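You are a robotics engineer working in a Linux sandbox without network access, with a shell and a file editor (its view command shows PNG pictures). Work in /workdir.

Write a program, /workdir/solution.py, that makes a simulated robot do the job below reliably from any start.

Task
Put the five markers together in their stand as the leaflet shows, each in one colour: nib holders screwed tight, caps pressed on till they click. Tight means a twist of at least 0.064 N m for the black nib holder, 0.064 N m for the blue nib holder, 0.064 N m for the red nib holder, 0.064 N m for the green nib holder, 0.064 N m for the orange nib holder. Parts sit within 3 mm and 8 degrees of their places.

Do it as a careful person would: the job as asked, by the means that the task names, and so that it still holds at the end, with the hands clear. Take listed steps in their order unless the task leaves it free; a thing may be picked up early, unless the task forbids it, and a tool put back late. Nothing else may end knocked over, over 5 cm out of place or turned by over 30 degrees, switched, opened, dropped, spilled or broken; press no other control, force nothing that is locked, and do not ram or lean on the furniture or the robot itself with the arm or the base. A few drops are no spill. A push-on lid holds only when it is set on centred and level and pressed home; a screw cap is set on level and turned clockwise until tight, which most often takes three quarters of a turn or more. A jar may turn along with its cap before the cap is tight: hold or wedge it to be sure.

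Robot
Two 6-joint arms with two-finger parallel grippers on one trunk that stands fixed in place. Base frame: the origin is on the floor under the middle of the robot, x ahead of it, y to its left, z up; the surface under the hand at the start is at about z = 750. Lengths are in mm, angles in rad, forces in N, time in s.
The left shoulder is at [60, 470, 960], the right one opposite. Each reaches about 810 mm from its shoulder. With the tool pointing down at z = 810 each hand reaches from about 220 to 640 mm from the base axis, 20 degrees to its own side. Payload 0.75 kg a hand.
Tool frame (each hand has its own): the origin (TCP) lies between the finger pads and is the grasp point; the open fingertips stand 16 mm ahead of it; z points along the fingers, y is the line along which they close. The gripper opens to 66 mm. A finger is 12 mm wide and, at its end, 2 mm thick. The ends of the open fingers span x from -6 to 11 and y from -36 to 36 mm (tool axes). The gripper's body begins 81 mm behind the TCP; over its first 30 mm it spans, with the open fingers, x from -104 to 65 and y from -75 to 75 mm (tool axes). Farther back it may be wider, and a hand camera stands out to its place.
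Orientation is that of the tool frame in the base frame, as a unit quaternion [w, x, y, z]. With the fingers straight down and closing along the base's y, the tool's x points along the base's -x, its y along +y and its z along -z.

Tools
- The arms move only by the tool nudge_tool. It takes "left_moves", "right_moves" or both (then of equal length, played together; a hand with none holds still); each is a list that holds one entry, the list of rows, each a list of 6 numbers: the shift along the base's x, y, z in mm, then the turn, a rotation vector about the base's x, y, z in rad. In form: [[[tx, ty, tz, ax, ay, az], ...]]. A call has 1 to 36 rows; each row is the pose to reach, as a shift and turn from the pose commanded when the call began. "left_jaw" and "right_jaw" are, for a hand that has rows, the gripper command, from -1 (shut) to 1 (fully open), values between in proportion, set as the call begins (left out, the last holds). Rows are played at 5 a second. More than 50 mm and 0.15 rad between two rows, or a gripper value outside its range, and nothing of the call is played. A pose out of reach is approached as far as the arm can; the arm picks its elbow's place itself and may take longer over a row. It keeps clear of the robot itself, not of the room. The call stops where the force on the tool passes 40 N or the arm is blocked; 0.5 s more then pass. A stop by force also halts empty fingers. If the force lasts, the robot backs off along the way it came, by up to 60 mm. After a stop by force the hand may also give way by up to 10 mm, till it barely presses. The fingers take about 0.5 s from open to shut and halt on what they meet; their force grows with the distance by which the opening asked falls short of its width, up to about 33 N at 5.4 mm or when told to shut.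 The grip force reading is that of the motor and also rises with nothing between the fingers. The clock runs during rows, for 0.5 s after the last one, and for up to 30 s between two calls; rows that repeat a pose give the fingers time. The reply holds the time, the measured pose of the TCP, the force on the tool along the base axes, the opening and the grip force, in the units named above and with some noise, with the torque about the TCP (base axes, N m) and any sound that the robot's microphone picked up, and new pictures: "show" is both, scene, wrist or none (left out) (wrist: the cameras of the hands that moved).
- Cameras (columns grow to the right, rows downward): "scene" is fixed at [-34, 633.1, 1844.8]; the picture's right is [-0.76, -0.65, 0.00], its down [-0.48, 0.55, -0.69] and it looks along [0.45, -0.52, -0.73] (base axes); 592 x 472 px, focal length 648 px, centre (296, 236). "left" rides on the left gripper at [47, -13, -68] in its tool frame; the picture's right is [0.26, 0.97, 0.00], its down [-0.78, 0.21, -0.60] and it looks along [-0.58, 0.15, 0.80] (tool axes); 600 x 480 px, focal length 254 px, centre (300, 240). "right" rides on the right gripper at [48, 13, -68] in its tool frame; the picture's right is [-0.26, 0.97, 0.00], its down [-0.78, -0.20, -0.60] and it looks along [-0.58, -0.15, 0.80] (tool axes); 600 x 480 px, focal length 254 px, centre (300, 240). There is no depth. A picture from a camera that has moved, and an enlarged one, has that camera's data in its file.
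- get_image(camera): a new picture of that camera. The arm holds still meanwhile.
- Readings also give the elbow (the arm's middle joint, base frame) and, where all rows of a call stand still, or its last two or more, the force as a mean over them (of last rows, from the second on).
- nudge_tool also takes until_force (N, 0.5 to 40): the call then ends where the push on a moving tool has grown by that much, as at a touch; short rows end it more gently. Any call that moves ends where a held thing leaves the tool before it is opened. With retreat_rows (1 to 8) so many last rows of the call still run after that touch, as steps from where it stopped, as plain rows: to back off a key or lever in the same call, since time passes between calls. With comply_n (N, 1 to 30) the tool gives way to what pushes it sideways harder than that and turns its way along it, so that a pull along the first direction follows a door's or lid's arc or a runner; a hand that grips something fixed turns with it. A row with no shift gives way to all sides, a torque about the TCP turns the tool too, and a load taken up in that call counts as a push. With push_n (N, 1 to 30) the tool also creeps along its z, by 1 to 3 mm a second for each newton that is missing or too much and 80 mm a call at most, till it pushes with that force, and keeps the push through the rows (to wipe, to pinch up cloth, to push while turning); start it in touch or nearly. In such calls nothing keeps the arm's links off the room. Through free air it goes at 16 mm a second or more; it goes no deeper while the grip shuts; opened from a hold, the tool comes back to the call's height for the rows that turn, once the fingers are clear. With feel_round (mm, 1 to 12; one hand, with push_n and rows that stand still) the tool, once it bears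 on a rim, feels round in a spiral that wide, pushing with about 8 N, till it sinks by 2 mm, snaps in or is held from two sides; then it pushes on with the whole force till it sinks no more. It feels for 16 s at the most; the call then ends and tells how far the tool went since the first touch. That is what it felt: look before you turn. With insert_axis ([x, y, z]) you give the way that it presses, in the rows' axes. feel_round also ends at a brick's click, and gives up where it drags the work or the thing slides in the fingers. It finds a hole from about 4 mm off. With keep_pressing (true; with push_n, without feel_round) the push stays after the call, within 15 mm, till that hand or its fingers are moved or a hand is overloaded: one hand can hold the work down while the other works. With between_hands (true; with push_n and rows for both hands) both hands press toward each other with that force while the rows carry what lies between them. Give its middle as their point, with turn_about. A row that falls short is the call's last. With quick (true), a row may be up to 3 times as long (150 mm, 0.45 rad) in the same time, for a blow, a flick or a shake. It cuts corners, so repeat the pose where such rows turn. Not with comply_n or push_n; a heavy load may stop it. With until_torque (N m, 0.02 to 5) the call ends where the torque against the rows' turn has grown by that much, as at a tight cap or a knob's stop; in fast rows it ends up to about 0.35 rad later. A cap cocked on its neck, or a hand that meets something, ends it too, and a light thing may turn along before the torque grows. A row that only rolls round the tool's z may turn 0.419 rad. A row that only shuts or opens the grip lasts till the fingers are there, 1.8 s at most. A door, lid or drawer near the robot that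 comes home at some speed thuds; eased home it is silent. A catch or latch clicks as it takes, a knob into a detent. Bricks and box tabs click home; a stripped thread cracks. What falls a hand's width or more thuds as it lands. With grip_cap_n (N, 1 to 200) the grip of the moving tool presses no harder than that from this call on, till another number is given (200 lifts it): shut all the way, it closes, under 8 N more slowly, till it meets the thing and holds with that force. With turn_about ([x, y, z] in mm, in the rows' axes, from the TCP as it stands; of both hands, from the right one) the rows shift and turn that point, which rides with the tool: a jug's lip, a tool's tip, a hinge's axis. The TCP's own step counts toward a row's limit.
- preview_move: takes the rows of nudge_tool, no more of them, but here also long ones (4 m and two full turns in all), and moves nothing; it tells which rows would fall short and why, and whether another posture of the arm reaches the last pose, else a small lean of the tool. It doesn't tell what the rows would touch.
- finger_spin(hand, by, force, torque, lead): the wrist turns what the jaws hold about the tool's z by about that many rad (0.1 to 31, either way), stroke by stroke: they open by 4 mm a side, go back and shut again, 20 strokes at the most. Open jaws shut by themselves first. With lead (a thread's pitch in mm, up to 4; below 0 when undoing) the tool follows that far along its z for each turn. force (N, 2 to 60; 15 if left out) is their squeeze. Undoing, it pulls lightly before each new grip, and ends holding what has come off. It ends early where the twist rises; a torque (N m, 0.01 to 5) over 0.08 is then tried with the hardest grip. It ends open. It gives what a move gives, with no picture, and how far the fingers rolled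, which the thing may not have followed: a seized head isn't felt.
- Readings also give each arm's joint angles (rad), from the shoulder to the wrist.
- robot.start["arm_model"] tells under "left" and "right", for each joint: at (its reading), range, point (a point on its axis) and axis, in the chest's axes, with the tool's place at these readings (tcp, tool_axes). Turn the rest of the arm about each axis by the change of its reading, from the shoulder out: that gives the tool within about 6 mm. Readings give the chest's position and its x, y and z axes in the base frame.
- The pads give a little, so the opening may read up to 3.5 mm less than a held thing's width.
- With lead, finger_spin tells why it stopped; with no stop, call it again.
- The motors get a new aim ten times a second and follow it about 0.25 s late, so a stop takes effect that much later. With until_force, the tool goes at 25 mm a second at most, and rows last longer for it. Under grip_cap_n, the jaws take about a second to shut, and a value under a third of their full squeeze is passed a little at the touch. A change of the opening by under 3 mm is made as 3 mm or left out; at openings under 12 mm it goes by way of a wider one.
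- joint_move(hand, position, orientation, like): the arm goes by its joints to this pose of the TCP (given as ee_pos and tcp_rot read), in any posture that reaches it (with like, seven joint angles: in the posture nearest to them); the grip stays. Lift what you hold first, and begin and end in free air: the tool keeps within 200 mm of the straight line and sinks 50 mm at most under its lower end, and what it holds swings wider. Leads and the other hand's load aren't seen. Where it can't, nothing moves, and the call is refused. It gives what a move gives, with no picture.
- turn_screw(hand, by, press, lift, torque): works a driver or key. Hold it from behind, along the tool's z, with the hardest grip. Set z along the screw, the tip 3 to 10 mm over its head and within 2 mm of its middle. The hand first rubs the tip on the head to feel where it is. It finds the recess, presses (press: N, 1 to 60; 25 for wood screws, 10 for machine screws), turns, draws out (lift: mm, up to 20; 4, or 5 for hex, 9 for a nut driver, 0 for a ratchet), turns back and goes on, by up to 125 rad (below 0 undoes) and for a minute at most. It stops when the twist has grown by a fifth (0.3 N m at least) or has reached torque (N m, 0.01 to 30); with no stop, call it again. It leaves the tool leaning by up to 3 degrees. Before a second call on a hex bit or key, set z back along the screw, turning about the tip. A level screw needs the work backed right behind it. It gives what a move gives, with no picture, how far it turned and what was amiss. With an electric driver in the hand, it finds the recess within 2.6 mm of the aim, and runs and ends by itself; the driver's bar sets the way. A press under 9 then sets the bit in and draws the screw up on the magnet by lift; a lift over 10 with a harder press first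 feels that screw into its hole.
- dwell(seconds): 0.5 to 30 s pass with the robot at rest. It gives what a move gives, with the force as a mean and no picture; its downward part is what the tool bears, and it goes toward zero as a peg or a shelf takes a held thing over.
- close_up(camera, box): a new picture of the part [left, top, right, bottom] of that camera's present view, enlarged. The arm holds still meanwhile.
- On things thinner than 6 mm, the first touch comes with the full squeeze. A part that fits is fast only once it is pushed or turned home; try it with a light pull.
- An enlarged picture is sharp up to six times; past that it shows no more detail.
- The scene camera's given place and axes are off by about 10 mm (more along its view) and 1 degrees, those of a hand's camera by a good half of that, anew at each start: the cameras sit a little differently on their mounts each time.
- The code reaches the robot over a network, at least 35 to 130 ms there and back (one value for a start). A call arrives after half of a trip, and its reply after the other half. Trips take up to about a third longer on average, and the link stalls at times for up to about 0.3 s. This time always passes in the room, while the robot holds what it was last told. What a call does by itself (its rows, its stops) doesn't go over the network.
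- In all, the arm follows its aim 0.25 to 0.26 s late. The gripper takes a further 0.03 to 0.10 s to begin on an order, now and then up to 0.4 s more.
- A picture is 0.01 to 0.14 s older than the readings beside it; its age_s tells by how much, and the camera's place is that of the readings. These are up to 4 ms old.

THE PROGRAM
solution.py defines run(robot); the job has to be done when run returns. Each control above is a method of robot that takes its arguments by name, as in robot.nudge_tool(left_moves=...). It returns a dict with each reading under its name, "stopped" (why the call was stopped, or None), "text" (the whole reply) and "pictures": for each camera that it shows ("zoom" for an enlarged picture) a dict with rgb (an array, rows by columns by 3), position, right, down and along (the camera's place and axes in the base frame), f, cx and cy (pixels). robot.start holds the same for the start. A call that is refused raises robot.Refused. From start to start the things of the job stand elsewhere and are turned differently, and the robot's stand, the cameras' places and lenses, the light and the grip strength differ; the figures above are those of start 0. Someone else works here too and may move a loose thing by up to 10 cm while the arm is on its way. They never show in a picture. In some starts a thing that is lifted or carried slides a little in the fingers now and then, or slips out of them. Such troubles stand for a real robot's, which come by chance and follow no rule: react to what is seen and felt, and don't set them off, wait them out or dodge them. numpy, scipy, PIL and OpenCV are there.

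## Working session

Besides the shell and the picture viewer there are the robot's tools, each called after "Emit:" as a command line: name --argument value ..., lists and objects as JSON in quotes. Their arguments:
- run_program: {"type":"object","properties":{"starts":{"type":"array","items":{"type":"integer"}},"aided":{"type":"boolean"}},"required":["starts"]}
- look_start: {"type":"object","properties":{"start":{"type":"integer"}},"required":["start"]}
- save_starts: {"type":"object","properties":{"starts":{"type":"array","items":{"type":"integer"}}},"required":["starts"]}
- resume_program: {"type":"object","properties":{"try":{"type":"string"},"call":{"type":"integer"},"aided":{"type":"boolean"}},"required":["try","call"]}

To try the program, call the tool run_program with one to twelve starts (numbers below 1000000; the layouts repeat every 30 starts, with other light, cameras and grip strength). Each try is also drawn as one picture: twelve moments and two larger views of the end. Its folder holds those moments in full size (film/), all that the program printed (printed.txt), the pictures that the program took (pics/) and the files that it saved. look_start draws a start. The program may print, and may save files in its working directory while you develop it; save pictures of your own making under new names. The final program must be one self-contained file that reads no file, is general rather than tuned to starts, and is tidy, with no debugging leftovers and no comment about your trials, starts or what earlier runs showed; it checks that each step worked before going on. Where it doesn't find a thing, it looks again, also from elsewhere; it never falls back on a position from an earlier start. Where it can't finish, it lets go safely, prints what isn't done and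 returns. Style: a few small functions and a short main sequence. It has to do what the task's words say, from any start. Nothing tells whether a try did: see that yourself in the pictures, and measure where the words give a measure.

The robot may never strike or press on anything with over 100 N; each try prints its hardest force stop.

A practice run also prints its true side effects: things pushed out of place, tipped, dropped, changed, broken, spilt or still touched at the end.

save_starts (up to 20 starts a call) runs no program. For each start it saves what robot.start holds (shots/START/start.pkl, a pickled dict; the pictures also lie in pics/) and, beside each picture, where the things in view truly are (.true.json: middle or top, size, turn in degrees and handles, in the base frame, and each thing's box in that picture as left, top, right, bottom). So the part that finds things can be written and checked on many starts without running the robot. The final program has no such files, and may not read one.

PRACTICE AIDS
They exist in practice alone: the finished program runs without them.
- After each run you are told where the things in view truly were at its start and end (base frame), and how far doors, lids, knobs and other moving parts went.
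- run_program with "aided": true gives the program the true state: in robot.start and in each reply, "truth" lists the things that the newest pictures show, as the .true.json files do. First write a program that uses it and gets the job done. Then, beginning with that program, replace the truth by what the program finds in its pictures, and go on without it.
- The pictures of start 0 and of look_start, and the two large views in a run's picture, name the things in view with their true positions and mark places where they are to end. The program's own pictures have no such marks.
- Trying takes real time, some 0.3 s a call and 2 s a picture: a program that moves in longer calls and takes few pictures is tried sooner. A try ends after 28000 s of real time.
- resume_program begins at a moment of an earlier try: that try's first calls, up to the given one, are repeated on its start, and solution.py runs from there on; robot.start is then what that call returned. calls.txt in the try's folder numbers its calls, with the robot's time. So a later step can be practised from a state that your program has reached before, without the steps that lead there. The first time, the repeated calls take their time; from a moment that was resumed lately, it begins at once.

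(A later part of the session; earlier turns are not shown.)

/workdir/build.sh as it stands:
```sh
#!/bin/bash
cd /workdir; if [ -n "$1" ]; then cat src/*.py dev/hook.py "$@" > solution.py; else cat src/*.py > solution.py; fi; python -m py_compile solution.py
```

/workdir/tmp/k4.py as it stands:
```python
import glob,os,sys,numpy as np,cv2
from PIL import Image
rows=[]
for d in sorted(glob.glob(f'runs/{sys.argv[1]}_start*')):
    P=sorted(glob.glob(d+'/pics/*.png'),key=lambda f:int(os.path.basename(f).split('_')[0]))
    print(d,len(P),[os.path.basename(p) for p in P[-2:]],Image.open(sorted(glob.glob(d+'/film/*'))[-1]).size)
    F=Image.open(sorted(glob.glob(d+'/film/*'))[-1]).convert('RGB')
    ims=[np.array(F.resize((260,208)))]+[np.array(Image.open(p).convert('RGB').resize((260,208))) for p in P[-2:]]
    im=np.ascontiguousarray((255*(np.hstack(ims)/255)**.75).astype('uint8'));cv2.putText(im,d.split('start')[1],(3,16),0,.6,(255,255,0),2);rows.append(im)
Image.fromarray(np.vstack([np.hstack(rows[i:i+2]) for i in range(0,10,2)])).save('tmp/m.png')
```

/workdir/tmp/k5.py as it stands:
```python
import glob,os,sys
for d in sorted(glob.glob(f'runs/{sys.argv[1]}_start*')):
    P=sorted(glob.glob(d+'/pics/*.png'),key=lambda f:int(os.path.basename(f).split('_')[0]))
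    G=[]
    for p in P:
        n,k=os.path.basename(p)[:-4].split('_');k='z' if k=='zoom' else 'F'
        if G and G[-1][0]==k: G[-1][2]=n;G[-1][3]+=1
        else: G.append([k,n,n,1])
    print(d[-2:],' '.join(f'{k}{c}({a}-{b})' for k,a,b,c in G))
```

```bash
cd /workdir && ./build.sh && cat src/a_geo.py src/c_view.py src/d_stand.py; grep -n "open(\|print(\|pickle\|truth" solution.py; awk 'length>120' solution.py | wc -l; python -m pyflakes solution.py 2>&1 | head; cp solution.py tmp/final_034.py
```

```text
"""Assembles five markers in their stand: barrels, cartridges, nib holders (screwed tight) and caps (clicked on).

Each arm first calibrates itself on the stand, and the hand cameras then find the parts. Every part is taken, measured
in the fingers, put in its place and checked there; after a step that fails it is looked for and tried again.
Lengths are in mm, angles in rad.
"""
import contextlib
import copy
import functools
import itertools

import cv2
import numpy as np
from numpy.linalg import inv, norm
from scipy.optimize import least_squares, linear_sum_assignment
from scipy.spatial.distance import cdist
from scipy.spatial.transform import Rotation

# ---------------------------------------------------------------- poses and kinematics

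X, Y, Z = np.eye(3)
DEG = np.pi / 180
UPPER_ARM, FOREARM, HAND = 305.85, 300.0, 199.74
ELBOW_OFFSET = np.array([0, 0.196, -0.196, 0, 0, 0])  # the upper arm is cranked
SHOULDERS = {"left": np.array([60.0, 470.0, 960.0]), "right": np.array([60.0, -470.0, 960.0])}
TABLE_MIDDLE = np.array([520.0, 0.0, 750.0])  # base frame: where the search for the stand begins


def shift(vector):
    """Pose or poses (4 x 4) that only shift."""
    vector = np.asarray(vector, float)
    pose = np.tile(np.eye(4), vector.shape[:-1] + (1, 1))
    pose[..., :3, 3] = vector
    return pose


def turn(axis, angle=1.0):
    """Pose or poses that only turn."""
    vector = np.multiply.outer(angle, axis)
    pose = shift(0 * vector)
    pose[..., :3, :3] = Rotation.from_rotvec(vector.reshape(-1, 3)).as_matrix().reshape(vector.shape + (3,))
    return pose


def pointing(heading, tilt):
    """The tool tilted from straight down toward a heading, its camera underneath."""
    return turn(Z, heading) @ turn(Y, np.pi - tilt)


def apply(pose, points):
    return points @ np.swapaxes(pose[..., :3, :3], -1, -2) + pose[..., None, :3, 3]


def moved(pose, step):
    """The pose after a shift and a turn about its own origin, both in base axes."""
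    return shift(pose[:3, 3] + step[..., :3]) @ turn(step[..., 3:6]) @ shift(-pose[:3, 3]) @ pose


def step_between(start, end):
    return np.r_[end[:3, 3] - start[:3, 3], Rotation.from_matrix(end[:3, :3] @ start[:3, :3].T).as_rotvec()]


def unit(vectors):
    return vectors / np.maximum(norm(vectors, axis=-1, keepdims=True), 1e-9)


def forward(q):
    """Tool pose as seen from the shoulder."""
    return (turn(Z, q[..., 0]) @ turn(Y, q[..., 1]) @ shift(UPPER_ARM * Z) @ turn(Y, q[..., 2]) @ shift(FOREARM * Z)
            @ turn(Z, q[..., 3]) @ turn(Y, q[..., 4]) @ turn(Z, q[..., 5]) @ shift(HAND * Z))


def backward(tool):
    """Joints (elbow up) for a tool pose seen from the shoulder; the elbow is nearly straight if it is too far."""
    wrist = tool[..., :3, 3] - HAND * tool[..., :3, 2]
    far = norm(wrist, axis=-1)
    elbow = np.arccos(np.clip((far ** 2 - UPPER_ARM ** 2 - FOREARM ** 2) / (2 * UPPER_ARM * FOREARM), -1, 0.98))
    lean = np.arccos(wrist[..., 2] / far) - np.arctan2(FOREARM * np.sin(elbow), UPPER_ARM + FOREARM * np.cos(elbow))
    waist = np.arctan2(wrist[..., 1], wrist[..., 0])
    m = turn(Y, -lean - elbow) @ turn(Z, -waist) @ tool
    return np.stack([waist, lean, elbow, np.arctan2(m[..., 1, 2], m[..., 0, 2]),
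                     np.arccos(np.clip(m[..., 2, 2], -1, 1)), np.arctan2(m[..., 2, 1], -m[..., 2, 0])], -1)


def jacobian(q):
    tools = forward(q + np.vstack([np.zeros(6), 1e-5 * np.eye(6)]))
    return np.transpose([step_between(tools[0], tool) for tool in tools[1:]]) / 1e-5


def joint_room(q):
    """How far (rad) the joints are from their stops and from a straight elbow or wrist."""
    low, high = np.array([-2.0, -1.0, 0.33, -2.7, 0.25, -2.8]), np.array([2.0, 1.395, 2.6, 2.7, 2.0, 2.8])
    return np.minimum(q - low, high - q).min(-1)


# ---------------------------------------------------------------- pictures and edge fitting

COLOURS = ("black", "blue", "red", "green", "orange")
# Middle and half width of each hue (degrees), and the saturation at which it begins to count.
HUES = {"blue": (218, 25, 0.17), "red": (356, 13, 0.13), "green": (125, 40, 0.09), "orange": (22, 11, 0.22)}


def project(picture, points):
    return points[..., :2] / np.maximum(points[..., 2:], 1.0) * picture["f"] + (picture["cx"], picture["cy"])


def sample(image, pixels):
    if not pixels.size:
        return np.zeros(pixels.shape[:-1] + image.shape[2:])
    flat = np.float32(np.clip(pixels, -9, 9999) - 0.5).reshape(-1, pixels.shape[-2], 2)
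    return np.float32(cv2.remap(image, flat, None, cv2.INTER_LINEAR)).reshape(pixels.shape[:-1] + image.shape[2:])


def ramp(values, start, end):
    return np.clip((values - start) / (end - start), 0, 1)


class View:
    """A picture with its camera's true pose. `free` is 1 where nothing known blocks the sight."""

    def __init__(self, picture, camera, motors, grey):
        self.picture, self.camera, self.motors, self.grey = picture, camera, motors, grey
        self.rgb = cv2.GaussianBlur(picture["rgb"], (0, 0), 0.7)
        self.free = np.pad(np.ones(np.subtract(self.rgb.shape[:2], 8), np.uint8), 4)

    def tints(self):
        """For each colour, a picture of how much (0 to 255) each pixel has it."""
        hue, saturation, value = cv2.split(cv2.cvtColor(np.float32(self.rgb / self.grey), cv2.COLOR_RGB2HSV))
        tints = {name: ramp(abs((hue - middle + 180) % 360 - 180), width + 3, width - 3)
                 * ramp(saturation, pale, pale + 0.18) * ramp(saturation * value, 0.04, 0.1)
                 for name, (middle, width, pale) in HUES.items()}
        tints["black"] = ramp(saturation * value, 0.15, 0.08) * ramp(value, 0.8, 0.35)
        return {name: np.uint8(255 * tint) for name, tint in tints.items()}

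    def scale(self, point):
        """Pixels to the mm at a point."""
        return self.picture["f"] / norm(point - self.camera[:3, 3])

    def pixels(self, points):
        return project(self.picture, apply(inv(self.camera), points))

    def hide(self, corners):
        hull = cv2.convexHull(np.int32(self.pixels(corners)))
        cv2.fillConvexPoly(self.free, hull, 0)
        cv2.polylines(self.free, [hull], True, 0, int(self.picture["f"] / 40))

    def trace(self, edges, pose):
        """Pixels and normals of edges (rows of point, direction, sign) on a thing posed in the camera's frame."""
        pixels = project(self.picture, apply(pose, edges[:, :3]))
        along = unit(project(self.picture, apply(pose, edges[:, :3] + 0.1 * edges[:, 3:6])) - pixels)
        return pixels, along[..., ::-1] * (-1, 1)

    def match(self, edges, pose, reach):
        """For each edge, the strongest step in the picture within `reach` pixels: (points, pixels, normals)."""
        pixels, normals = self.trace(edges, pose)
        steps = np.arange(-reach - 2, reach + 3)
        lines = pixels[:, None] + steps[:, None] * normals[:, None]
        profile = sum(sample(self.rgb, lines + k * normals[:, None, ::-1] * (1, -1)) for k in (-1, 0, 1)) / 3
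        slope = profile[:, 2:] - profile[:, :-2]
        height = norm(slope, axis=2) * (edges[:, 6:7] * slope.sum(2) <= 0)
        best = (height * np.exp(-0.5 * (steps[1:-1] / reach) ** 2))[:, 1:-1].argmax(1) + 1
        before, peak, after = (height[np.arange(len(best)), best + k] for k in (-1, 0, 1))
        offset = steps[best + 1] + 0.5 * (after - before) / np.maximum(2 * peak - before - after, 1e-6)
        found = pixels + offset[:, None] * normals
        good = (peak >= np.maximum(before, after)) & (peak > 8) & (sample(self.free, found) > 0.99)
        return edges[good, :3], found[good], normals[good]


def plan_grid(half_x, half_y, pitch, height):
    xs, ys = np.arange(-half_x, half_x, pitch), np.arange(-half_y, half_y, pitch)
    return np.dstack(np.meshgrid(xs, ys, height, indexing="ij"))


def table_colour(views):
    spots = [view.pixels(plan_grid(160, 400, 8, 0)) for view in views]
    return np.median(np.vstack([sample(view.rgb, at)[sample(view.free, at) > 0] for view, at in zip(views, spots)]), 0)


def fit(views, outline, place, guess, spread, reaches):
    """Adjust numbers so that a thing's outline meets the edges in the views.

    place(rows of numbers) is the thing's pose in each camera's frame; spread is how far the numbers may be from zero.
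    Returns the numbers, the misses of the matched edges in pixels, and how many edges should have been seen.
    """
    numbers, nudges = np.array(guess, float), np.vstack([0 * spread, np.diag(spread) / 100])
    for reach in reaches:
        misses, expected = [], 0
        for view, poses in zip(views, place((numbers + nudges)[:, None]).swapaxes(0, 1)):
            edges = outline(inv(poses[0])[:3, 3])
            expected += sample(view.free, view.trace(edges, poses[0])[0]).sum()
            points, found, normals = view.match(edges, poses[0], reach)
            misses.append(((project(view.picture, apply(poses, points)) - found) * normals).sum(2))
        first, *nudged = np.hstack(misses)
        miss, slopes = first, (nudged - first) * 100
        for _ in range(4):
            weighted = slopes * (2 / reach) ** 2 / (1 + (4 * miss / reach) ** 2)
            change = np.linalg.solve(weighted @ slopes.T + np.eye(len(spread)), weighted @ first + numbers / spread)
            miss = first - change @ slopes
        numbers = numbers - spread * change
    return numbers, miss, expected


# ---------------------------------------------------------------- the stand, and calibrating on it

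SOCKETS = 58.0 * np.arange(2, -3, -1)  # along the stand's y
SOCKET_HALF = 11.4
BLOCK, BASE = (23.85, 144.85, 35.0), (45.0, 155.0, 5.0)  # half length, half width, height
DOT_RADIUS = 8.85
DOTS = np.array([(-34.0, y, 5.7) for y in SOCKETS])
ARM_SPREAD = np.r_[np.array([20, 0.4, 0.4, 4, 4, 4]) * DEG, 200, 200, 4, 4, 4, 4, np.full(3, 0.4 * DEG)]


def box_corners(half_x, half_y, height):
    return np.array([(x * half_x, y * half_y, z) for z in (height, 0) for x, y in ((-1, -1), (1, -1), (1, 1), (-1, 1))])


def loop_edges(corners, sign):
    """Edges along a polygon; sign is 1 if it is brighter inside, -1 if darker, 0 if either."""
    return [(*(a + (b - a) * t), *unit(b - a), sign) for a, b in zip(corners, np.roll(corners, -1, 0))
            for t in np.linspace(0, 1, int(1.3 * norm(b - a) ** 0.5) + 1)[1:-1]]


def stand_edges():
    ring = turn(Z, np.arange(16) * np.pi / 8)[:, :3, 0] * DOT_RADIUS / np.cos(np.pi / 16)
    edges = loop_edges(box_corners(*BLOCK)[:4], 0) + loop_edges(box_corners(*BASE)[:4], -1)
    for y, dot in zip(SOCKETS, DOTS):
        edges += loop_edges(box_corners(SOCKET_HALF, SOCKET_HALF, BLOCK[2])[:4] + y * Y, -1) + loop_edges(ring + dot, 1)
    return np.array(edges)


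STAND_EDGES = stand_edges()


def stand_outline(eye):
    """The stand's edges without those behind its block and the base's rims that face the eye."""
    points, along = STAND_EDGES[:, :3], STAND_EDGES[:, 3:6]
    rays = (eye - points) / (eye - points)[:, 2:]
    passed = points + np.linspace(3, 30, 6)[:, None, None] * rays
    hidden = (abs(passed[..., :2]) < np.add(BLOCK[:2], 3)).all(2).any(0) & (points[:, 2] < BLOCK[2])
    facing = (points[:, 2] == BASE[2]) & (np.cross(rays, along)[:, 2] > 0)
    return STAND_EDGES[~hidden & ~facing]


class Stand:
    middle, outline = BLOCK[2] * Z, staticmethod(stand_outline)

    def __init__(self, pose):
        self.pose = pose

    @staticmethod
    def play(*_):
        """It is the mark that views are lined up on, so it may only have turned a little."""
        return 0.01, 0.01, 0.01, 0.002, 0.002, 0.01


def socket_colours(views):
    """For each colour, the place along the stand of the socket that has its dot."""
    spots = DOTS[:, None] + plan_grid(4, 4, 2, 0).reshape(-1, 3)
    votes = [sum(sample(view.tints[colour] * view.free, view.pixels(spots)).mean(1) for view in views)
             for colour in COLOURS]
    return dict(zip(COLOURS, SOCKETS[linear_sum_assignment(votes, maximize=True)[1]]))


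def find_row(view, mark, height):
    """Lines of sight to the best row of five marks (a plan in mm) at a height, from left to right."""
    grid = plan_grid(190, 380, 1, height)
    plan = np.log(sample(view.rgb.min(2) * view.free, view.pixels(grid)) + 20)
    likeness = np.pad(cv2.matchTemplate(plan, np.float32(mark), cv2.TM_CCOEFF_NORMED), len(mark) // 2)
    peaks = np.argwhere((likeness == cv2.dilate(likeness, np.ones((15, 15)))) & (likeness > 0.25))
    peaks = peaks[np.argsort(-likeness[tuple(peaks.T)])[:40]]
    best, best_rays = 0, None
    for a, b in itertools.permutations(peaks, 2):
        if a[1] - b[1] > 150 and 0.8 < norm(a - b) / np.ptp(SOCKETS) < 1.25:
            gaps = cdist(np.linspace(a, b, 5), peaks)
            row = tuple(peaks[gaps.argmin(1)].T)
            if gaps.min(1).max() < 10 and likeness[row].sum() > best:
                best, best_rays = likeness[row].sum(), unit(grid[row] - view.camera[:3, 3])
    return best_rays


def row_pose(eye, rays):
    """The level pose of the row, of the sockets' pitch, that meets five lines of sight."""
    terms = np.vstack([np.kron([1, y / 100], np.eye(3) - np.outer(ray, ray)) for y, ray in zip(SOCKETS, rays)])
    row = np.linalg.svd(terms)[2][-1]
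    middle, along = np.split(row * np.sign(row[4]) / norm(row[3:]), 2)
    pose, across = shift(eye + 100 * middle), unit(np.cross(along, Z))
    pose[:3, :3] = np.transpose([across, along, np.cross(across, along)])
    return pose


def fit_stand(view, stand, reaches):
    """The share of the stand's edges that a view shows near a guess, and its pose in the camera's frame."""
    def place(step):
        return inv(view.camera) @ moved(stand, step)

    step, miss, expected = fit([view], stand_outline, place, np.zeros(6), np.repeat([20, 0.1], 3), reaches)
    return (abs(miss) < 0.5).sum() / max(expected, 150), place(step)


def spot_stand(view, guess):
    """The best fit of the stand, begun from its sockets, from its dots and from a guess."""
    plan = np.mgrid[-16:17, -16:17]
    dot = np.exp(-0.5 * (norm(plan, axis=0) - DOT_RADIUS + 0.8) ** 2)[4:-4, 4:-4]
    guesses = [guess]
    for mark, middle in ((dot, DOTS[2]), (abs(plan).max(0) > SOCKET_HALF, BLOCK[2] * Z)):
        rays = find_row(view, mark, middle[2])
        if rays is not None:
            guesses += list(row_pose(view.camera[:3, 3], rays) @ turn(Y, [-0.07, 0, 0.07]) @ shift(-middle))
    return max((fit_stand(view, stand, (6, 5, 4, 3, 2, 2)) for stand in guesses), key=lambda found: found[0])


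def solve_arm(arm, views, seen):
    """Set the arm's errors so that its camera sees the stand as it did in each view."""
    motors, corners = np.array([view.motors for view in views]), box_corners(*BLOCK)[:4]

    def place(errors):
        return inv(arm.camera(motors, errors))

    def misses(scaled):
        return np.r_[(apply(place(scaled * ARM_SPREAD), corners) - apply(np.array(seen), corners)).ravel(), scaled]

    rough = least_squares(misses, arm.errors / ARM_SPREAD, loss="soft_l1", xtol=1e-3).x * ARM_SPREAD
    arm.errors = fit(views, stand_outline, place, rough, ARM_SPREAD, (4, 2, 2))[0]
    for view in views:
        view.camera = arm.camera(view.motors, arm.errors)


1586:    print("Not done: " + ", ".join(left) if left else "All five markers are assembled.")
0
python3.13: No module named pyflakes
```

Emit:
run_program --starts '[301,302,305,306,308,309,310,313,315,316]'

```text
start 301: the program ran to its end; ended at 2700 s after 1491 calls; force stops 0; side effects: none; picture: runs/034_start301/film.png
truly, at the start (base frame, mm): black barrel middle [689.0, 261.0, 794.0], turned 74.0 degrees; black ink cartridge middle [563.0, 169.0, 800.0], turned -88.0 degrees; blue barrel middle [612.0, 251.0, 799.0], turned -88.0 degrees; blue ink cartridge middle [407.0, 163.0, 800.0], turned -88.0 degrees; red barrel middle [404.0, 243.0, 799.0], turned -88.0 degrees; red ink cartridge middle [615.0, 171.0, 800.0], turned -88.0 degrees; green barrel middle [456.0, 245.0, 799.0], turned -88.0 degrees; green ink cartridge middle [511.0, 167.0, 800.0], turned -88.0 degrees; orange barrel middle [394.0, 31.0, 794.0], turned -179.0 degrees; orange ink cartridge middle [459.0, 165.0, 800.0], turned -88.0 degrees; black nib holder middle [613.0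, -327.0, 785.0], turned -14.0 degrees; black marker cap middle [614.0, -440.0, 777.0], turned -90.0 degrees; blue nib holder middle [622.0, -388.0, 785.0], turned 148.0 degrees; blue marker cap middle [397.0, -378.0, 777.0], turned -130.0 degrees; red nib holder middle [693.0, -401.0, 777.0], turned 42.0 degrees; green nib holder middle [749.0, -362.0, 777.0], turned 4.0 degrees
truly, at the end (base frame, mm): black barrel middle [515.0, 16.0, 804.0], turned 0.0 degrees; black ink cartridge middle [515.0, 16.0, 815.0], turned -67.0 degrees; blue barrel middle [515.0, -42.0, 804.0], turned -90.0 degrees; blue ink cartridge middle [514.0, -42.0, 815.0], turned -147.0 degrees; red barrel middle [515.0, -100.0, 804.0], turned 90.0 degrees; red ink cartridge middle [514.0, -100.0, 815.0], turned -34.0 degrees; green barrel middle [515.0, -158.0, 804.0], turned -90.0 degrees; green ink cartridge middle [515.0, -158.0, 815.0], turned -147.0 degrees; orange barrel middle [515.0, -216.0, 804.0], turned 180.0 degrees; orange ink cartridge middle [515.0, -216.0, 815.0], turned -125.0 degrees; black nib holder middle [515.0, 16.0, 868.0], turned -48.0 degrees; black marker cap middle [515.0, 16.0, 884.0], turned 0.0 degrees; blue nib holder middle [515.0, -42.0, 868.0], turned 179.0 degrees; blue marker cap middle [515.0, -42.0, 884.0], turned -16.0 degrees; red nib holder middle [515.0, -100.0, 868.0], turned 102.0 degrees; red marker cap middle [515.0, -100.0, 884.0], turned 78.0 degrees
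All five markers are assembled.

start 302: the program ran to its end; ended at 2940 s after 1623 calls; force stops 0; side effects: none; picture: runs/034_start302/film.png
truly, at the start (base frame, mm): black barrel middle [440.0, 210.0, 794.0], turned -162.0 degrees; black ink cartridge middle [562.0, 260.0, 800.0], turned -90.0 degrees; blue barrel middle [614.0, 340.0, 799.0], turned -90.0 degrees; blue ink cartridge middle [406.0, 260.0, 800.0], turned -90.0 degrees; red ink cartridge middle [614.0, 260.0, 800.0], turned -90.0 degrees; green barrel middle [458.0, 340.0, 799.0], turned -90.0 degrees; green ink cartridge middle [510.0, 260.0, 800.0], turned -90.0 degrees; orange barrel middle [695.0, 331.0, 794.0], turned -27.0 degrees; orange ink cartridge middle [458.0, 260.0, 800.0], turned -90.0 degrees; black nib holder middle [601.0, -125.0, 777.0], turned -160.0 degrees; black marker cap middle [614.0, -340.0, 777.0], turned -90.0 degrees; blue nib holder middle [386.0, -24.0, 777.0], turned -108.0 degrees; blue marker cap middle [572.0, -395.0, 760.0], turned -177.0 degrees; red nib holder middle [704.0, -326.0, 777.0], turned 69.0 degrees; red marker cap middle [387.0, 39.0, 769.0], turned -61.0 degrees; green nib holder middle [505.0, -438.0, 777.0], turned 97.0 degrees
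truly, at the end (base frame, mm): black barrel middle [514.0, 115.0, 804.0], turned -2.0 degrees; black ink cartridge middle [514.0, 115.0, 815.0], turned -101.0 degrees; blue barrel middle [512.0, 56.0, 804.0], turned 178.0 degrees; blue ink cartridge middle [512.0, 57.0, 815.0], turned 167.0 degrees; red barrel middle [511.0, -2.0, 804.0], turned -91.0 degrees; green barrel middle [509.0, -60.0, 804.0], turned 178.0 degrees; green ink cartridge middle [509.0, -59.0, 815.0], turned -13.0 degrees; orange barrel middle [507.0, -118.0, 804.0], turned 178.0 degrees; orange ink cartridge middle [507.0, -118.0, 815.0], turned 73.0 degrees; black nib holder middle [514.0, 115.0, 868.0], turned -98.0 degrees; black marker cap middle [514.0, 115.0, 884.0], turned -10.0 degrees; blue nib holder middle [512.0, 56.0, 868.0], turned -169.0 degrees; blue marker cap middle [512.0, 56.0, 884.0], turned -54.0 degrees; red marker cap middle [511.0, -2.0, 884.0], turned -21.0 degrees; green nib holder middle [509.0, -60.0, 868.0], turned 100.0 degrees; green marker cap middle [509.0, -60.0, 884.0], turned 37.0 degrees
All five markers are assembled.

start 305: the program ran to its end; ended at 2775 s after 1539 calls; force stops 0; side effects: none; picture: runs/034_start305/film.png
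truly, at the start (base frame, mm): black barrel middle [538.0, 406.0, 794.0], turned 40.0 degrees; black ink cartridge middle [562.0, 260.0, 800.0], turned -90.0 degrees; blue barrel middle [614.0, 340.0, 799.0], turned -90.0 degrees; blue ink cartridge middle [406.0, 260.0, 800.0], turned -90.0 degrees; red barrel middle [406.0, 340.0, 799.0], turned -90.0 degrees; red ink cartridge middle [614.0, 260.0, 800.0], turned -90.0 degrees; green barrel middle [458.0, 340.0, 799.0], turned -90.0 degrees; green ink cartridge middle [510.0, 260.0, 800.0], turned -90.0 degrees; orange barrel middle [682.0, 360.0, 794.0], turned 91.0 degrees; orange ink cartridge middle [458.0, 260.0, 800.0], turned -90.0 degrees; black nib holder middle [714.0, -380.0, 777.0], turned 180.0 degrees; black marker cap middle [614.0, -340.0, 777.0], turned -90.0 degrees; blue nib holder middle [630.0, -254.0, 785.0], turned -134.0 degrees; blue marker cap middle [403.0, -227.0, 777.0], turned -8.0 degrees; red nib holder middle [387.0, -156.0, 777.0], turned 36.0 degrees; red marker cap middle [525.0, -416.0, 769.0], turned -126.0 degrees
truly, at the end (base frame, mm): black barrel middle [514.0, 115.0, 804.0], turned -92.0 degrees; blue barrel middle [512.0, 57.0, 804.0], turned -91.0 degrees; red barrel middle [511.0, -1.0, 804.0], turned 179.0 degrees; green barrel middle [510.0, -59.0, 804.0], turned 179.0 degrees; orange barrel middle [508.0, -117.0, 804.0], turned -91.0 degrees; black nib holder middle [514.0, 115.0, 868.0], turned -60.0 degrees; black marker cap middle [514.0, 115.0, 884.0], turned 83.0 degrees; blue nib holder middle [512.0, 57.0, 868.0], turned -155.0 degrees; blue marker cap middle [512.0, 57.0, 884.0], turned 82.0 degrees; red nib holder middle [511.0, -1.0, 868.0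], turned 109.0 degrees; red marker cap middle [511.0, -1.0, 884.0], turned -168.0 degrees; green nib holder middle [510.0, -59.0, 868.0], turned -136.0 degrees; green marker cap middle [510.0, -59.0, 884.0], turned 33.0 degrees; orange nib holder middle [508.0, -117.0, 868.0], turned -44.0 degrees; orange marker cap middle [508.0, -117.0, 884.0], turned 132.0 degrees; peg board middle [508.0, -301.0, 759.0], turned -90.0 degrees
All five markers are assembled.

start 306: the program ran to its end; ended at 2753 s after 1509 calls; force stops 0; side effects: none; picture: runs/034_start306/film.png
truly, at the start (base frame, mm): black barrel middle [394.0, -18.0, 794.0], turned -105.0 degrees; black ink cartridge middle [562.0, 160.0, 800.0], turned -90.0 degrees; blue barrel middle [614.0, 240.0, 799.0], turned -90.0 degrees; blue ink cartridge middle [406.0, 160.0, 800.0], turned -90.0 degrees; red barrel middle [406.0, 240.0, 799.0], turned -90.0 degrees; red ink cartridge middle [614.0, 160.0, 800.0], turned -90.0 degrees; green barrel middle [458.0, 240.0, 799.0], turned -90.0 degrees; green ink cartridge middle [510.0, 160.0, 800.0], turned -90.0 degrees; orange barrel middle [477.0, 309.0, 794.0], turned 115.0 degrees; orange ink cartridge middle [458.0, 160.0, 800.0], turned -90.0 degrees; black nib holder middle [740.0, -492.0, 777.0], turned 153.0 degrees; black marker cap middle [614.0, -440.0, 777.0], turned -90.0 degrees; blue nib holder middle [626.0, -202.0, 777.0], turned -99.0 degrees; blue marker cap middle [518.0, -502.0, 769.0], turned -31.0 degrees; red nib holder middle [406.0, -197.0, 777.0], turned -169.0 degrees; red marker cap middle [564.0, -462.0, 777.0], turned -20.0 degrees
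truly, at the end (base frame, mm): black barrel middle [515.0, 16.0, 804.0], turned 180.0 degrees; blue barrel middle [515.0, -42.0, 804.0], turned -90.0 degrees; red barrel middle [515.0, -100.0, 804.0], turned 90.0 degrees; green barrel middle [515.0, -158.0, 804.0], turned -90.0 degrees; orange barrel middle [515.0, -216.0, 804.0], turned 90.0 degrees; black nib holder middle [515.0, 16.0, 868.0], turned 148.0 degrees; black marker cap middle [515.0, 16.0, 884.0], turned -86.0 degrees; blue nib holder middle [515.0, -42.0, 868.0], turned -134.0 degrees; blue marker cap middle [515.0, -42.0, 884.0], turned 113.0 degrees; red nib holder middle [515.0, -100.0, 868.0], turned -55.0 degrees; red marker cap middle [515.0, -100.0, 884.0], turned -1.0 degrees; green nib holder middle [515.0, -158.0, 868.0], turned -84.0 degrees; green marker cap middle [515.0, -158.0, 884.0], turned 71.0 degrees; orange nib holder middle [515.0, -216.0, 868.0], turned 77.0 degrees; orange marker cap middle [515.0, -216.0, 884.0], turned -96.0 degrees; peg board middle [510.0, -400.0, 759.0], turned -90.0 degrees
All five markers are assembled.

start 308: the program ran to its end; ended at 2667 s after 1482 calls; force stops 0; side effects: none; picture: runs/034_start308/film.png
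truly, at the start (base frame, mm): black barrel middle [387.0, 25.0, 794.0], turned 164.0 degrees; black ink cartridge middle [562.0, 260.0, 800.0], turned -90.0 degrees; blue barrel middle [614.0, 340.0, 799.0], turned -90.0 degrees; blue ink cartridge middle [406.0, 260.0, 800.0], turned -90.0 degrees; red barrel middle [406.0, 340.0, 799.0], turned -90.0 degrees; red ink cartridge middle [614.0, 260.0, 800.0], turned -90.0 degrees; green barrel middle [458.0, 340.0, 799.0], turned -90.0 degrees; green ink cartridge middle [510.0, 260.0, 800.0], turned -90.0 degrees; orange barrel middle [640.0, 428.0, 794.0], turned 52.0 degrees; orange ink cartridge middle [458.0, 260.0, 800.0], turned -90.0 degrees; black nib holder middle [411.0, -45.0, 777.0], turned 62.0 degrees; black marker cap middle [614.0, -340.0, 777.0], turned -90.0 degrees; blue nib holder middle [502.0, -399.0, 777.0], turned 38.0 degrees; blue marker cap middle [404.0, -141.0, 769.0], turned 178.0 degrees; red nib holder middle [631.0, -147.0, 761.0], turned 27.0 degrees; red marker cap middle [404.0, -198.0, 769.0], turned 10.0 degrees
truly, at the end (base frame, mm): black barrel middle [515.0, 116.0, 804.0], turned 90.0 degrees; black ink cartridge middle [515.0, 116.0, 815.0], turned -101.0 degrees; blue barrel middle [515.0, 58.0, 804.0], turned 180.0 degrees; blue ink cartridge middle [514.0, 58.0, 815.0], turned 146.0 degrees; red ink cartridge middle [515.0, 0.0, 815.0], turned -76.0 degrees; green barrel middle [515.0, -58.0, 804.0], turned -90.0 degrees; orange barrel middle [515.0, -116.0, 804.0], turned 0.0 degrees; orange ink cartridge middle [515.0, -116.0, 815.0], turned 169.0 degrees; black nib holder middle [515.0, 116.0, 868.0], turned 18.0 degrees; black marker cap middle [515.0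, 116.0, 884.0], turned -15.0 degrees; blue nib holder middle [515.0, 58.0, 868.0], turned -11.0 degrees; blue marker cap middle [515.0, 58.0, 884.0], turned -121.0 degrees; green nib holder middle [515.0, -58.0, 868.0], turned 128.0 degrees; orange nib holder middle [515.0, -116.0, 868.0], turned 94.0 degrees; orange marker cap middle [515.0, -116.0, 884.0], turned 46.0 degrees; peg board middle [510.0, -300.0, 759.0], turned -90.0 degrees
All five markers are assembled.

start 309: the program ran to its end; ended at 2812 s after 1505 calls; force stops 0; side effects: none; picture: runs/034_start309/film.png
truly, at the start (base frame, mm): black barrel middle [612.0, 116.0, 794.0], turned 165.0 degrees; black ink cartridge middle [562.0, 260.0, 800.0], turned -90.0 degrees; blue barrel middle [614.0, 340.0, 799.0], turned -90.0 degrees; blue ink cartridge middle [406.0, 260.0, 800.0], turned -90.0 degrees; red barrel middle [406.0, 340.0, 799.0], turned -90.0 degrees; red ink cartridge middle [614.0, 260.0, 800.0], turned -90.0 degrees; green barrel middle [458.0, 340.0, 799.0], turned -90.0 degrees; green ink cartridge middle [510.0, 260.0, 800.0], turned -90.0 degrees; orange barrel middle [438.0, 192.0, 794.0], turned -41.0 degrees; orange ink cartridge middle [458.0, 260.0, 800.0], turned -90.0 degrees; black nib holder middle [404.0, -97.0, 777.0], turned 97.0 degrees; black marker cap middle [614.0, -340.0, 777.0], turned -90.0 degrees; blue nib holder middle [579.0, -400.0, 777.0], turned 98.0 degrees; blue marker cap middle [603.0, -240.0, 777.0], turned -157.0 degrees; red nib holder middle [517.0, -359.0, 785.0], turned -47.0 degrees; red marker cap middle [624.0, -147.0, 769.0], turned -94.0 degrees
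truly, at the end (base frame, mm): black barrel middle [515.0, 116.0, 804.0], turned 90.0 degrees; black ink cartridge middle [515.0, 116.0, 815.0], turned -102.0 degrees; blue barrel middle [515.0, 58.0, 804.0], turned 180.0 degrees; blue ink cartridge middle [514.0, 58.0, 815.0], turned 148.0 degrees; red barrel middle [515.0, 0.0, 804.0], turned 180.0 degrees; red ink cartridge middle [514.0, 0.0, 815.0], turned -57.0 degrees; green barrel middle [515.0, -58.0, 804.0], turned -180.0 degrees; green ink cartridge middle [515.0, -58.0, 815.0], turned -33.0 degrees; orange barrel middle [514.0, -116.0, 804.0], turned 180.0 degrees; orange ink cartridge middle [514.0, -117.0, 815.0], turned -133.0 degrees; black nib holder middle [515.0, 116.0, 868.0], turned 79.0 degrees; black marker cap middle [515.0, 116.0, 884.0], turned -9.0 degrees; blue nib holder middle [515.0, 58.0, 868.0], turned 58.0 degrees; blue marker cap middle [515.0, 58.0, 884.0], turned -82.0 degrees; red nib holder middle [515.0, 0.0, 868.0], turned 110.0 degrees; red marker cap middle [515.0, 0.0, 884.0], turned -61.0 degrees
All five markers are assembled.

start 310: the program ran to its end; ended at 2798 s after 1553 calls; force stops 0; side effects: none; picture: runs/034_start310/film.png
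truly, at the start (base frame, mm): black barrel middle [386.0, 130.0, 794.0], turned 40.0 degrees; black ink cartridge middle [562.0, 210.0, 800.0], turned -90.0 degrees; blue barrel middle [614.0, 290.0, 799.0], turned -90.0 degrees; blue ink cartridge middle [406.0, 210.0, 800.0], turned -90.0 degrees; red barrel middle [406.0, 290.0, 799.0], turned -90.0 degrees; red ink cartridge middle [614.0, 210.0, 800.0], turned -90.0 degrees; green barrel middle [458.0, 290.0, 799.0], turned -90.0 degrees; green ink cartridge middle [510.0, 210.0, 800.0], turned -90.0 degrees; orange barrel middle [640.0, 101.0, 794.0], turned -127.0 degrees; orange ink cartridge middle [458.0, 210.0, 800.0], turned -90.0 degrees; black nib holder middle [692.0, -334.0, 777.0], turned -81.0 degrees; black marker cap middle [614.0, -390.0, 777.0], turned -90.0 degrees; blue nib holder middle [682.0, -461.0, 777.0], turned 23.0 degrees; blue marker cap middle [424.0, -157.0, 769.0], turned 60.0 degrees; red nib holder middle [569.0, -325.0, 785.0], turned -122.0 degrees; red marker cap middle [607.0, -451.0, 760.0], turned -11.0 degrees
truly, at the end (base frame, mm): black barrel middle [514.0, 66.0, 804.0], turned -91.0 degrees; black ink cartridge middle [514.0, 66.0, 815.0], turned -70.0 degrees; blue barrel middle [513.0, 7.0, 804.0], turned -91.0 degrees; blue ink cartridge middle [513.0, 7.0, 815.0], turned 168.0 degrees; red barrel middle [513.0, -51.0, 804.0], turned -91.0 degrees; red ink cartridge middle [513.0, -51.0, 815.0], turned -58.0 degrees; green barrel middle [512.0, -109.0, 804.0], turned -91.0 degrees; green ink cartridge middle [512.0, -109.0, 815.0], turned -33.0 degrees; orange barrel middle [511.0, -167.0, 804.0], turned 89.0 degrees; orange ink cartridge middle [511.0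, -166.0, 815.0], turned -123.0 degrees; black nib holder middle [514.0, 66.0, 868.0], turned 69.0 degrees; black marker cap middle [514.0, 66.0, 884.0], turned 8.0 degrees; blue nib holder middle [513.0, 7.0, 868.0], turned -7.0 degrees; blue marker cap middle [513.0, 7.0, 884.0], turned 140.0 degrees; red nib holder middle [513.0, -51.0, 868.0], turned -118.0 degrees; red marker cap middle [513.0, -51.0, 884.0], turned 67.0 degrees
All five markers are assembled.

start 313: the program ran to its end; ended at 2722 s after 1470 calls; force stops 0; side effects: none; picture: runs/034_start313/film.png
truly, at the start (base frame, mm): black barrel middle [736.0, 320.0, 794.0], turned -82.0 degrees; black ink cartridge middle [562.0, 260.0, 800.0], turned -90.0 degrees; blue barrel middle [614.0, 340.0, 799.0], turned -90.0 degrees; blue ink cartridge middle [406.0, 260.0, 800.0], turned -90.0 degrees; red barrel middle [406.0, 340.0, 799.0], turned -90.0 degrees; red ink cartridge middle [614.0, 260.0, 800.0], turned -90.0 degrees; green barrel middle [458.0, 340.0, 799.0], turned -90.0 degrees; green ink cartridge middle [510.0, 260.0, 800.0], turned -90.0 degrees; orange barrel middle [609.0, 161.0, 794.0], turned -99.0 degrees; orange ink cartridge middle [458.0, 260.0, 800.0], turned -90.0 degrees; black nib holder middle [391.0, -6.0, 777.0], turned 58.0 degrees; black marker cap middle [614.0, -340.0, 777.0], turned -90.0 degrees; blue nib holder middle [384.0, -402.0, 777.0], turned -142.0 degrees; blue marker cap middle [415.0, -76.0, 769.0], turned -112.0 degrees; red nib holder middle [407.0, -166.0, 777.0], turned -16.0 degrees; red marker cap middle [518.0, -413.0, 769.0], turned 146.0 degrees
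truly, at the end (base frame, mm): black barrel middle [515.0, 116.0, 804.0], turned -180.0 degrees; black ink cartridge middle [515.0, 116.0, 815.0], turned -101.0 degrees; blue barrel middle [515.0, 58.0, 804.0], turned -90.0 degrees; blue ink cartridge middle [515.0, 58.0, 815.0], turned 147.0 degrees; red barrel middle [515.0, 0.0, 804.0], turned -90.0 degrees; red ink cartridge middle [515.0, -1.0, 815.0], turned -78.0 degrees; green barrel middle [515.0, -58.0, 804.0], turned 180.0 degrees; green ink cartridge middle [515.0, -57.0, 815.0], turned -34.0 degrees; orange barrel middle [515.0, -116.0, 804.0], turned 90.0 degrees; orange ink cartridge middle [514.0, -116.0, 815.0], turned -172.0 degrees; black nib holder middle [515.0, 116.0, 868.0], turned -10.0 degrees; black marker cap middle [515.0, 116.0, 884.0], turned -8.0 degrees; blue nib holder middle [515.0, 58.0, 868.0], turned 141.0 degrees; blue marker cap middle [515.0, 58.0, 884.0], turned -123.0 degrees; red nib holder middle [515.0, 0.0, 868.0], turned -76.0 degrees; red marker cap middle [515.0, 0.0, 884.0], turned -130.0 degrees
All five markers are assembled.

start 315: the program ran to its end; ended at 3053 s after 1681 calls; force stops 0; side effects: none; picture: runs/034_start315/film.png
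truly, at the start (base frame, mm): black barrel middle [396.0, 40.0, 794.0], turned -140.0 degrees; black ink cartridge middle [562.0, 260.0, 800.0], turned -90.0 degrees; blue barrel middle [614.0, 340.0, 799.0], turned -90.0 degrees; blue ink cartridge middle [406.0, 260.0, 800.0], turned -90.0 degrees; red barrel middle [406.0, 340.0, 799.0], turned -90.0 degrees; red ink cartridge middle [614.0, 260.0, 800.0], turned -90.0 degrees; green ink cartridge middle [510.0, 260.0, 800.0], turned -90.0 degrees; orange barrel middle [563.0, 194.0, 794.0], turned 34.0 degrees; orange ink cartridge middle [458.0, 260.0, 800.0], turned -90.0 degrees; black nib holder middle [532.0, -183.0, 761.0], turned 2.0 degrees; black marker cap middle [614.0, -340.0, 777.0], turned -90.0 degrees; blue nib holder middle [611.0, -132.0, 777.0], turned 101.0 degrees; blue marker cap middle [450.0, -400.0, 769.0], turned 20.0 degrees; red nib holder middle [543.0, -390.0, 777.0], turned -162.0 degrees; red marker cap middle [595.0, -206.0, 760.0], turned 3.0 degrees; green nib holder middle [405.0, -434.0, 777.0], turned 80.0 degrees
truly, at the end (base frame, mm): black barrel middle [515.0, 116.0, 804.0], turned 180.0 degrees; blue barrel middle [515.0, 58.0, 804.0], turned 180.0 degrees; red barrel middle [515.0, 0.0, 804.0], turned -180.0 degrees; green barrel middle [514.0, -58.0, 804.0], turned -90.0 degrees; orange barrel middle [514.0, -116.0, 804.0], turned 0.0 degrees; black nib holder middle [515.0, 116.0, 868.0], turned 148.0 degrees; black marker cap middle [515.0, 116.0, 884.0], turned -29.0 degrees; blue nib holder middle [515.0, 58.0, 868.0], turned 60.0 degrees; blue marker cap middle [515.0, 58.0, 884.0], turned -19.0 degrees; red nib holder middle [515.0, 0.0, 868.0],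 turned -45.0 degrees; red marker cap middle [515.0, 0.0, 884.0], turned -28.0 degrees; green nib holder middle [514.0, -58.0, 868.0], turned 74.0 degrees; green marker cap middle [514.0, -58.0, 884.0], turned -131.0 degrees; orange nib holder middle [514.0, -116.0, 868.0], turned 117.0 degrees; orange marker cap middle [514.0, -116.0, 884.0], turned -98.0 degrees; barrel rack middle [510.0, 300.0, 762.0], turned -90.0 degrees
All five markers are assembled.

start 316: the program ran to its end; ended at 2746 s after 1473 calls; force stops 0; side effects: none; picture: runs/034_start316/film.png
truly, at the start (base frame, mm): black barrel middle [480.0, 314.0, 794.0], turned -122.0 degrees; black ink cartridge middle [562.0, 160.0, 800.0], turned -90.0 degrees; blue barrel middle [614.0, 240.0, 799.0], turned -90.0 degrees; blue ink cartridge middle [406.0, 160.0, 800.0], turned -90.0 degrees; red barrel middle [406.0, 240.0, 799.0], turned -90.0 degrees; red ink cartridge middle [614.0, 160.0, 800.0], turned -90.0 degrees; green barrel middle [458.0, 240.0, 799.0], turned -90.0 degrees; green ink cartridge middle [510.0, 160.0, 800.0], turned -90.0 degrees; orange barrel middle [675.0, 197.0, 794.0], turned -62.0 degrees; orange ink cartridge middle [458.0, 160.0, 800.0], turned -90.0 degrees; black nib holder middle [783.0, -381.0, 777.0], turned 5.0 degrees; black marker cap middle [633.0, -446.0, 777.0], turned -92.0 degrees; blue nib holder middle [628.0, -243.0, 777.0], turned -167.0 degrees; blue marker cap middle [454.0, -512.0, 769.0], turned 168.0 degrees; red nib holder middle [718.0, -393.0, 777.0], turned -37.0 degrees; red marker cap middle [383.0, -87.0, 769.0], turned 41.0 degrees
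truly, at the end (base frame, mm): black barrel middle [515.0, 16.0, 804.0], turned 90.0 degrees; black ink cartridge middle [514.0, 16.0, 815.0], turned -79.0 degrees; blue barrel middle [515.0, -42.0, 804.0], turned -90.0 degrees; blue ink cartridge middle [515.0, -42.0, 815.0], turned -147.0 degrees; red barrel middle [515.0, -100.0, 804.0], turned 90.0 degrees; red ink cartridge middle [515.0, -100.0, 815.0], turned -34.0 degrees; green barrel middle [515.0, -158.0, 804.0], turned -90.0 degrees; green ink cartridge middle [515.0, -158.0, 815.0], turned -146.0 degrees; orange barrel middle [515.0, -216.0, 804.0], turned 180.0 degrees; orange ink cartridge middle [515.0, -216.0, 815.0], turned -58.0 degrees; red nib holder middle [515.0, -100.0, 868.0], turned -28.0 degrees; red marker cap middle [515.0, -100.0, 884.0], turned 62.0 degrees; green nib holder middle [515.0, -158.0, 868.0], turned -180.0 degrees; green marker cap middle [515.0, -158.0, 884.0], turned -87.0 degrees; orange nib holder middle [515.0, -216.0, 868.0], turned -164.0 degrees; orange marker cap middle [515.0, -216.0, 884.0], turned -19.0 degrees
All five markers are assembled.
```

```bash
cd /workdir && python tmp/k5.py 034; ls runs/034_start302/film; python tmp/k4.py 034 >/dev/null
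```

```text
01 F44(000-159) z152(164-1559)
02 F43(000-156) z7(160-190) F1(212-212) z118(217-1407) F1(1413-1413) z38(1416-1692)
05 F45(000-164) z116(169-1315) F1(1322-1322) z38(1326-1607)
06 F43(000-158) z141(163-1504) F4(1510-1519) z9(1522-1576)
08 F43(000-161) z149(165-1551)
09 F43(000-159) z141(164-1504) F4(1510-1520) z9(1523-1574)
10 F43(000-160) z156(165-1605) F1(1611-1611) z4(1614-1624)
13 F43(000-159) z144(164-1538)
15 F43(000-161) z10(165-204) F1(226-226) z2(231-233) F1(258-258) z141(263-1620) F8(1626-1649) z15(1653-1753)
16 F43(000-159) z146(164-1542)
00_0s.png
01_60s.png
02_144s.png
03_232s.png
04_414s.png
05_653s.png
06_998s.png
07_1243s.png
08_1532s.png
09_1887s.png
10_2449s.png
11_2940s.png
```

View /workdir/tmp/m.png

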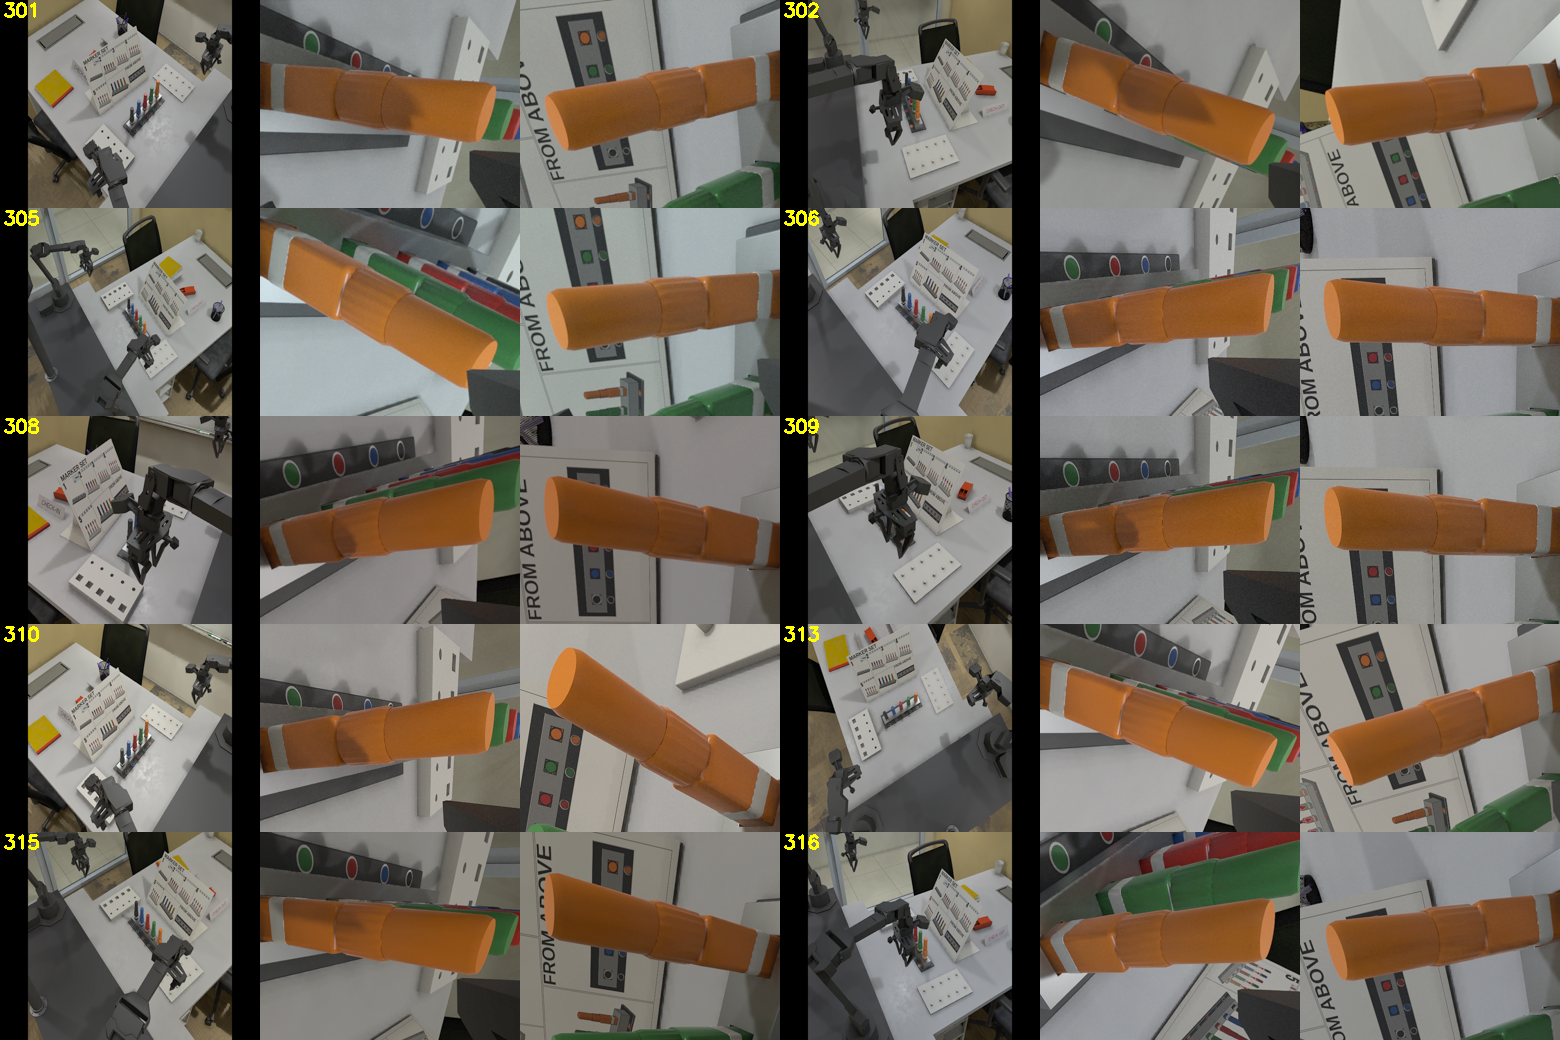

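```bash
cd /workdir && cat pv | head -20; ./pv 6 260 034_start302:1325-1450; ./build.sh dev/full.py
```

```text
#!/usr/bin/env python
import glob,os,sys,numpy as np,cv2
from PIL import Image
n=int(sys.argv[1]);w=int(sys.argv[2]);ims=[]
for a in sys.argv[3:]:
    run,r=a.split(':');lo,hi=map(int,r.split('-'))
    for p in sorted(glob.glob(f'/workdir/runs/{run}/pics/*.png'),key=lambda f:int(os.path.basename(f).split('_')[0])):
        k=int(os.path.basename(p).split('_')[0])
        if lo<=k<=hi:
            im=np.ascontiguousarray((255*(np.array(Image.open(p).convert('RGB').resize((w,w*4//5)))/255)**.75).astype('uint8'));cv2.putText(im,f"{run.split('start')[1]}:{k}",(2,12),0,.45,(255,255,0));ims.append(im)
ims+=[0*ims[0]]*(-len(ims)%n);Image.fromarray(np.vstack([np.hstack(ims[i:i+n]) for i in range(0,len(ims),n)])).save('/workdir/tmp/m.png')
```

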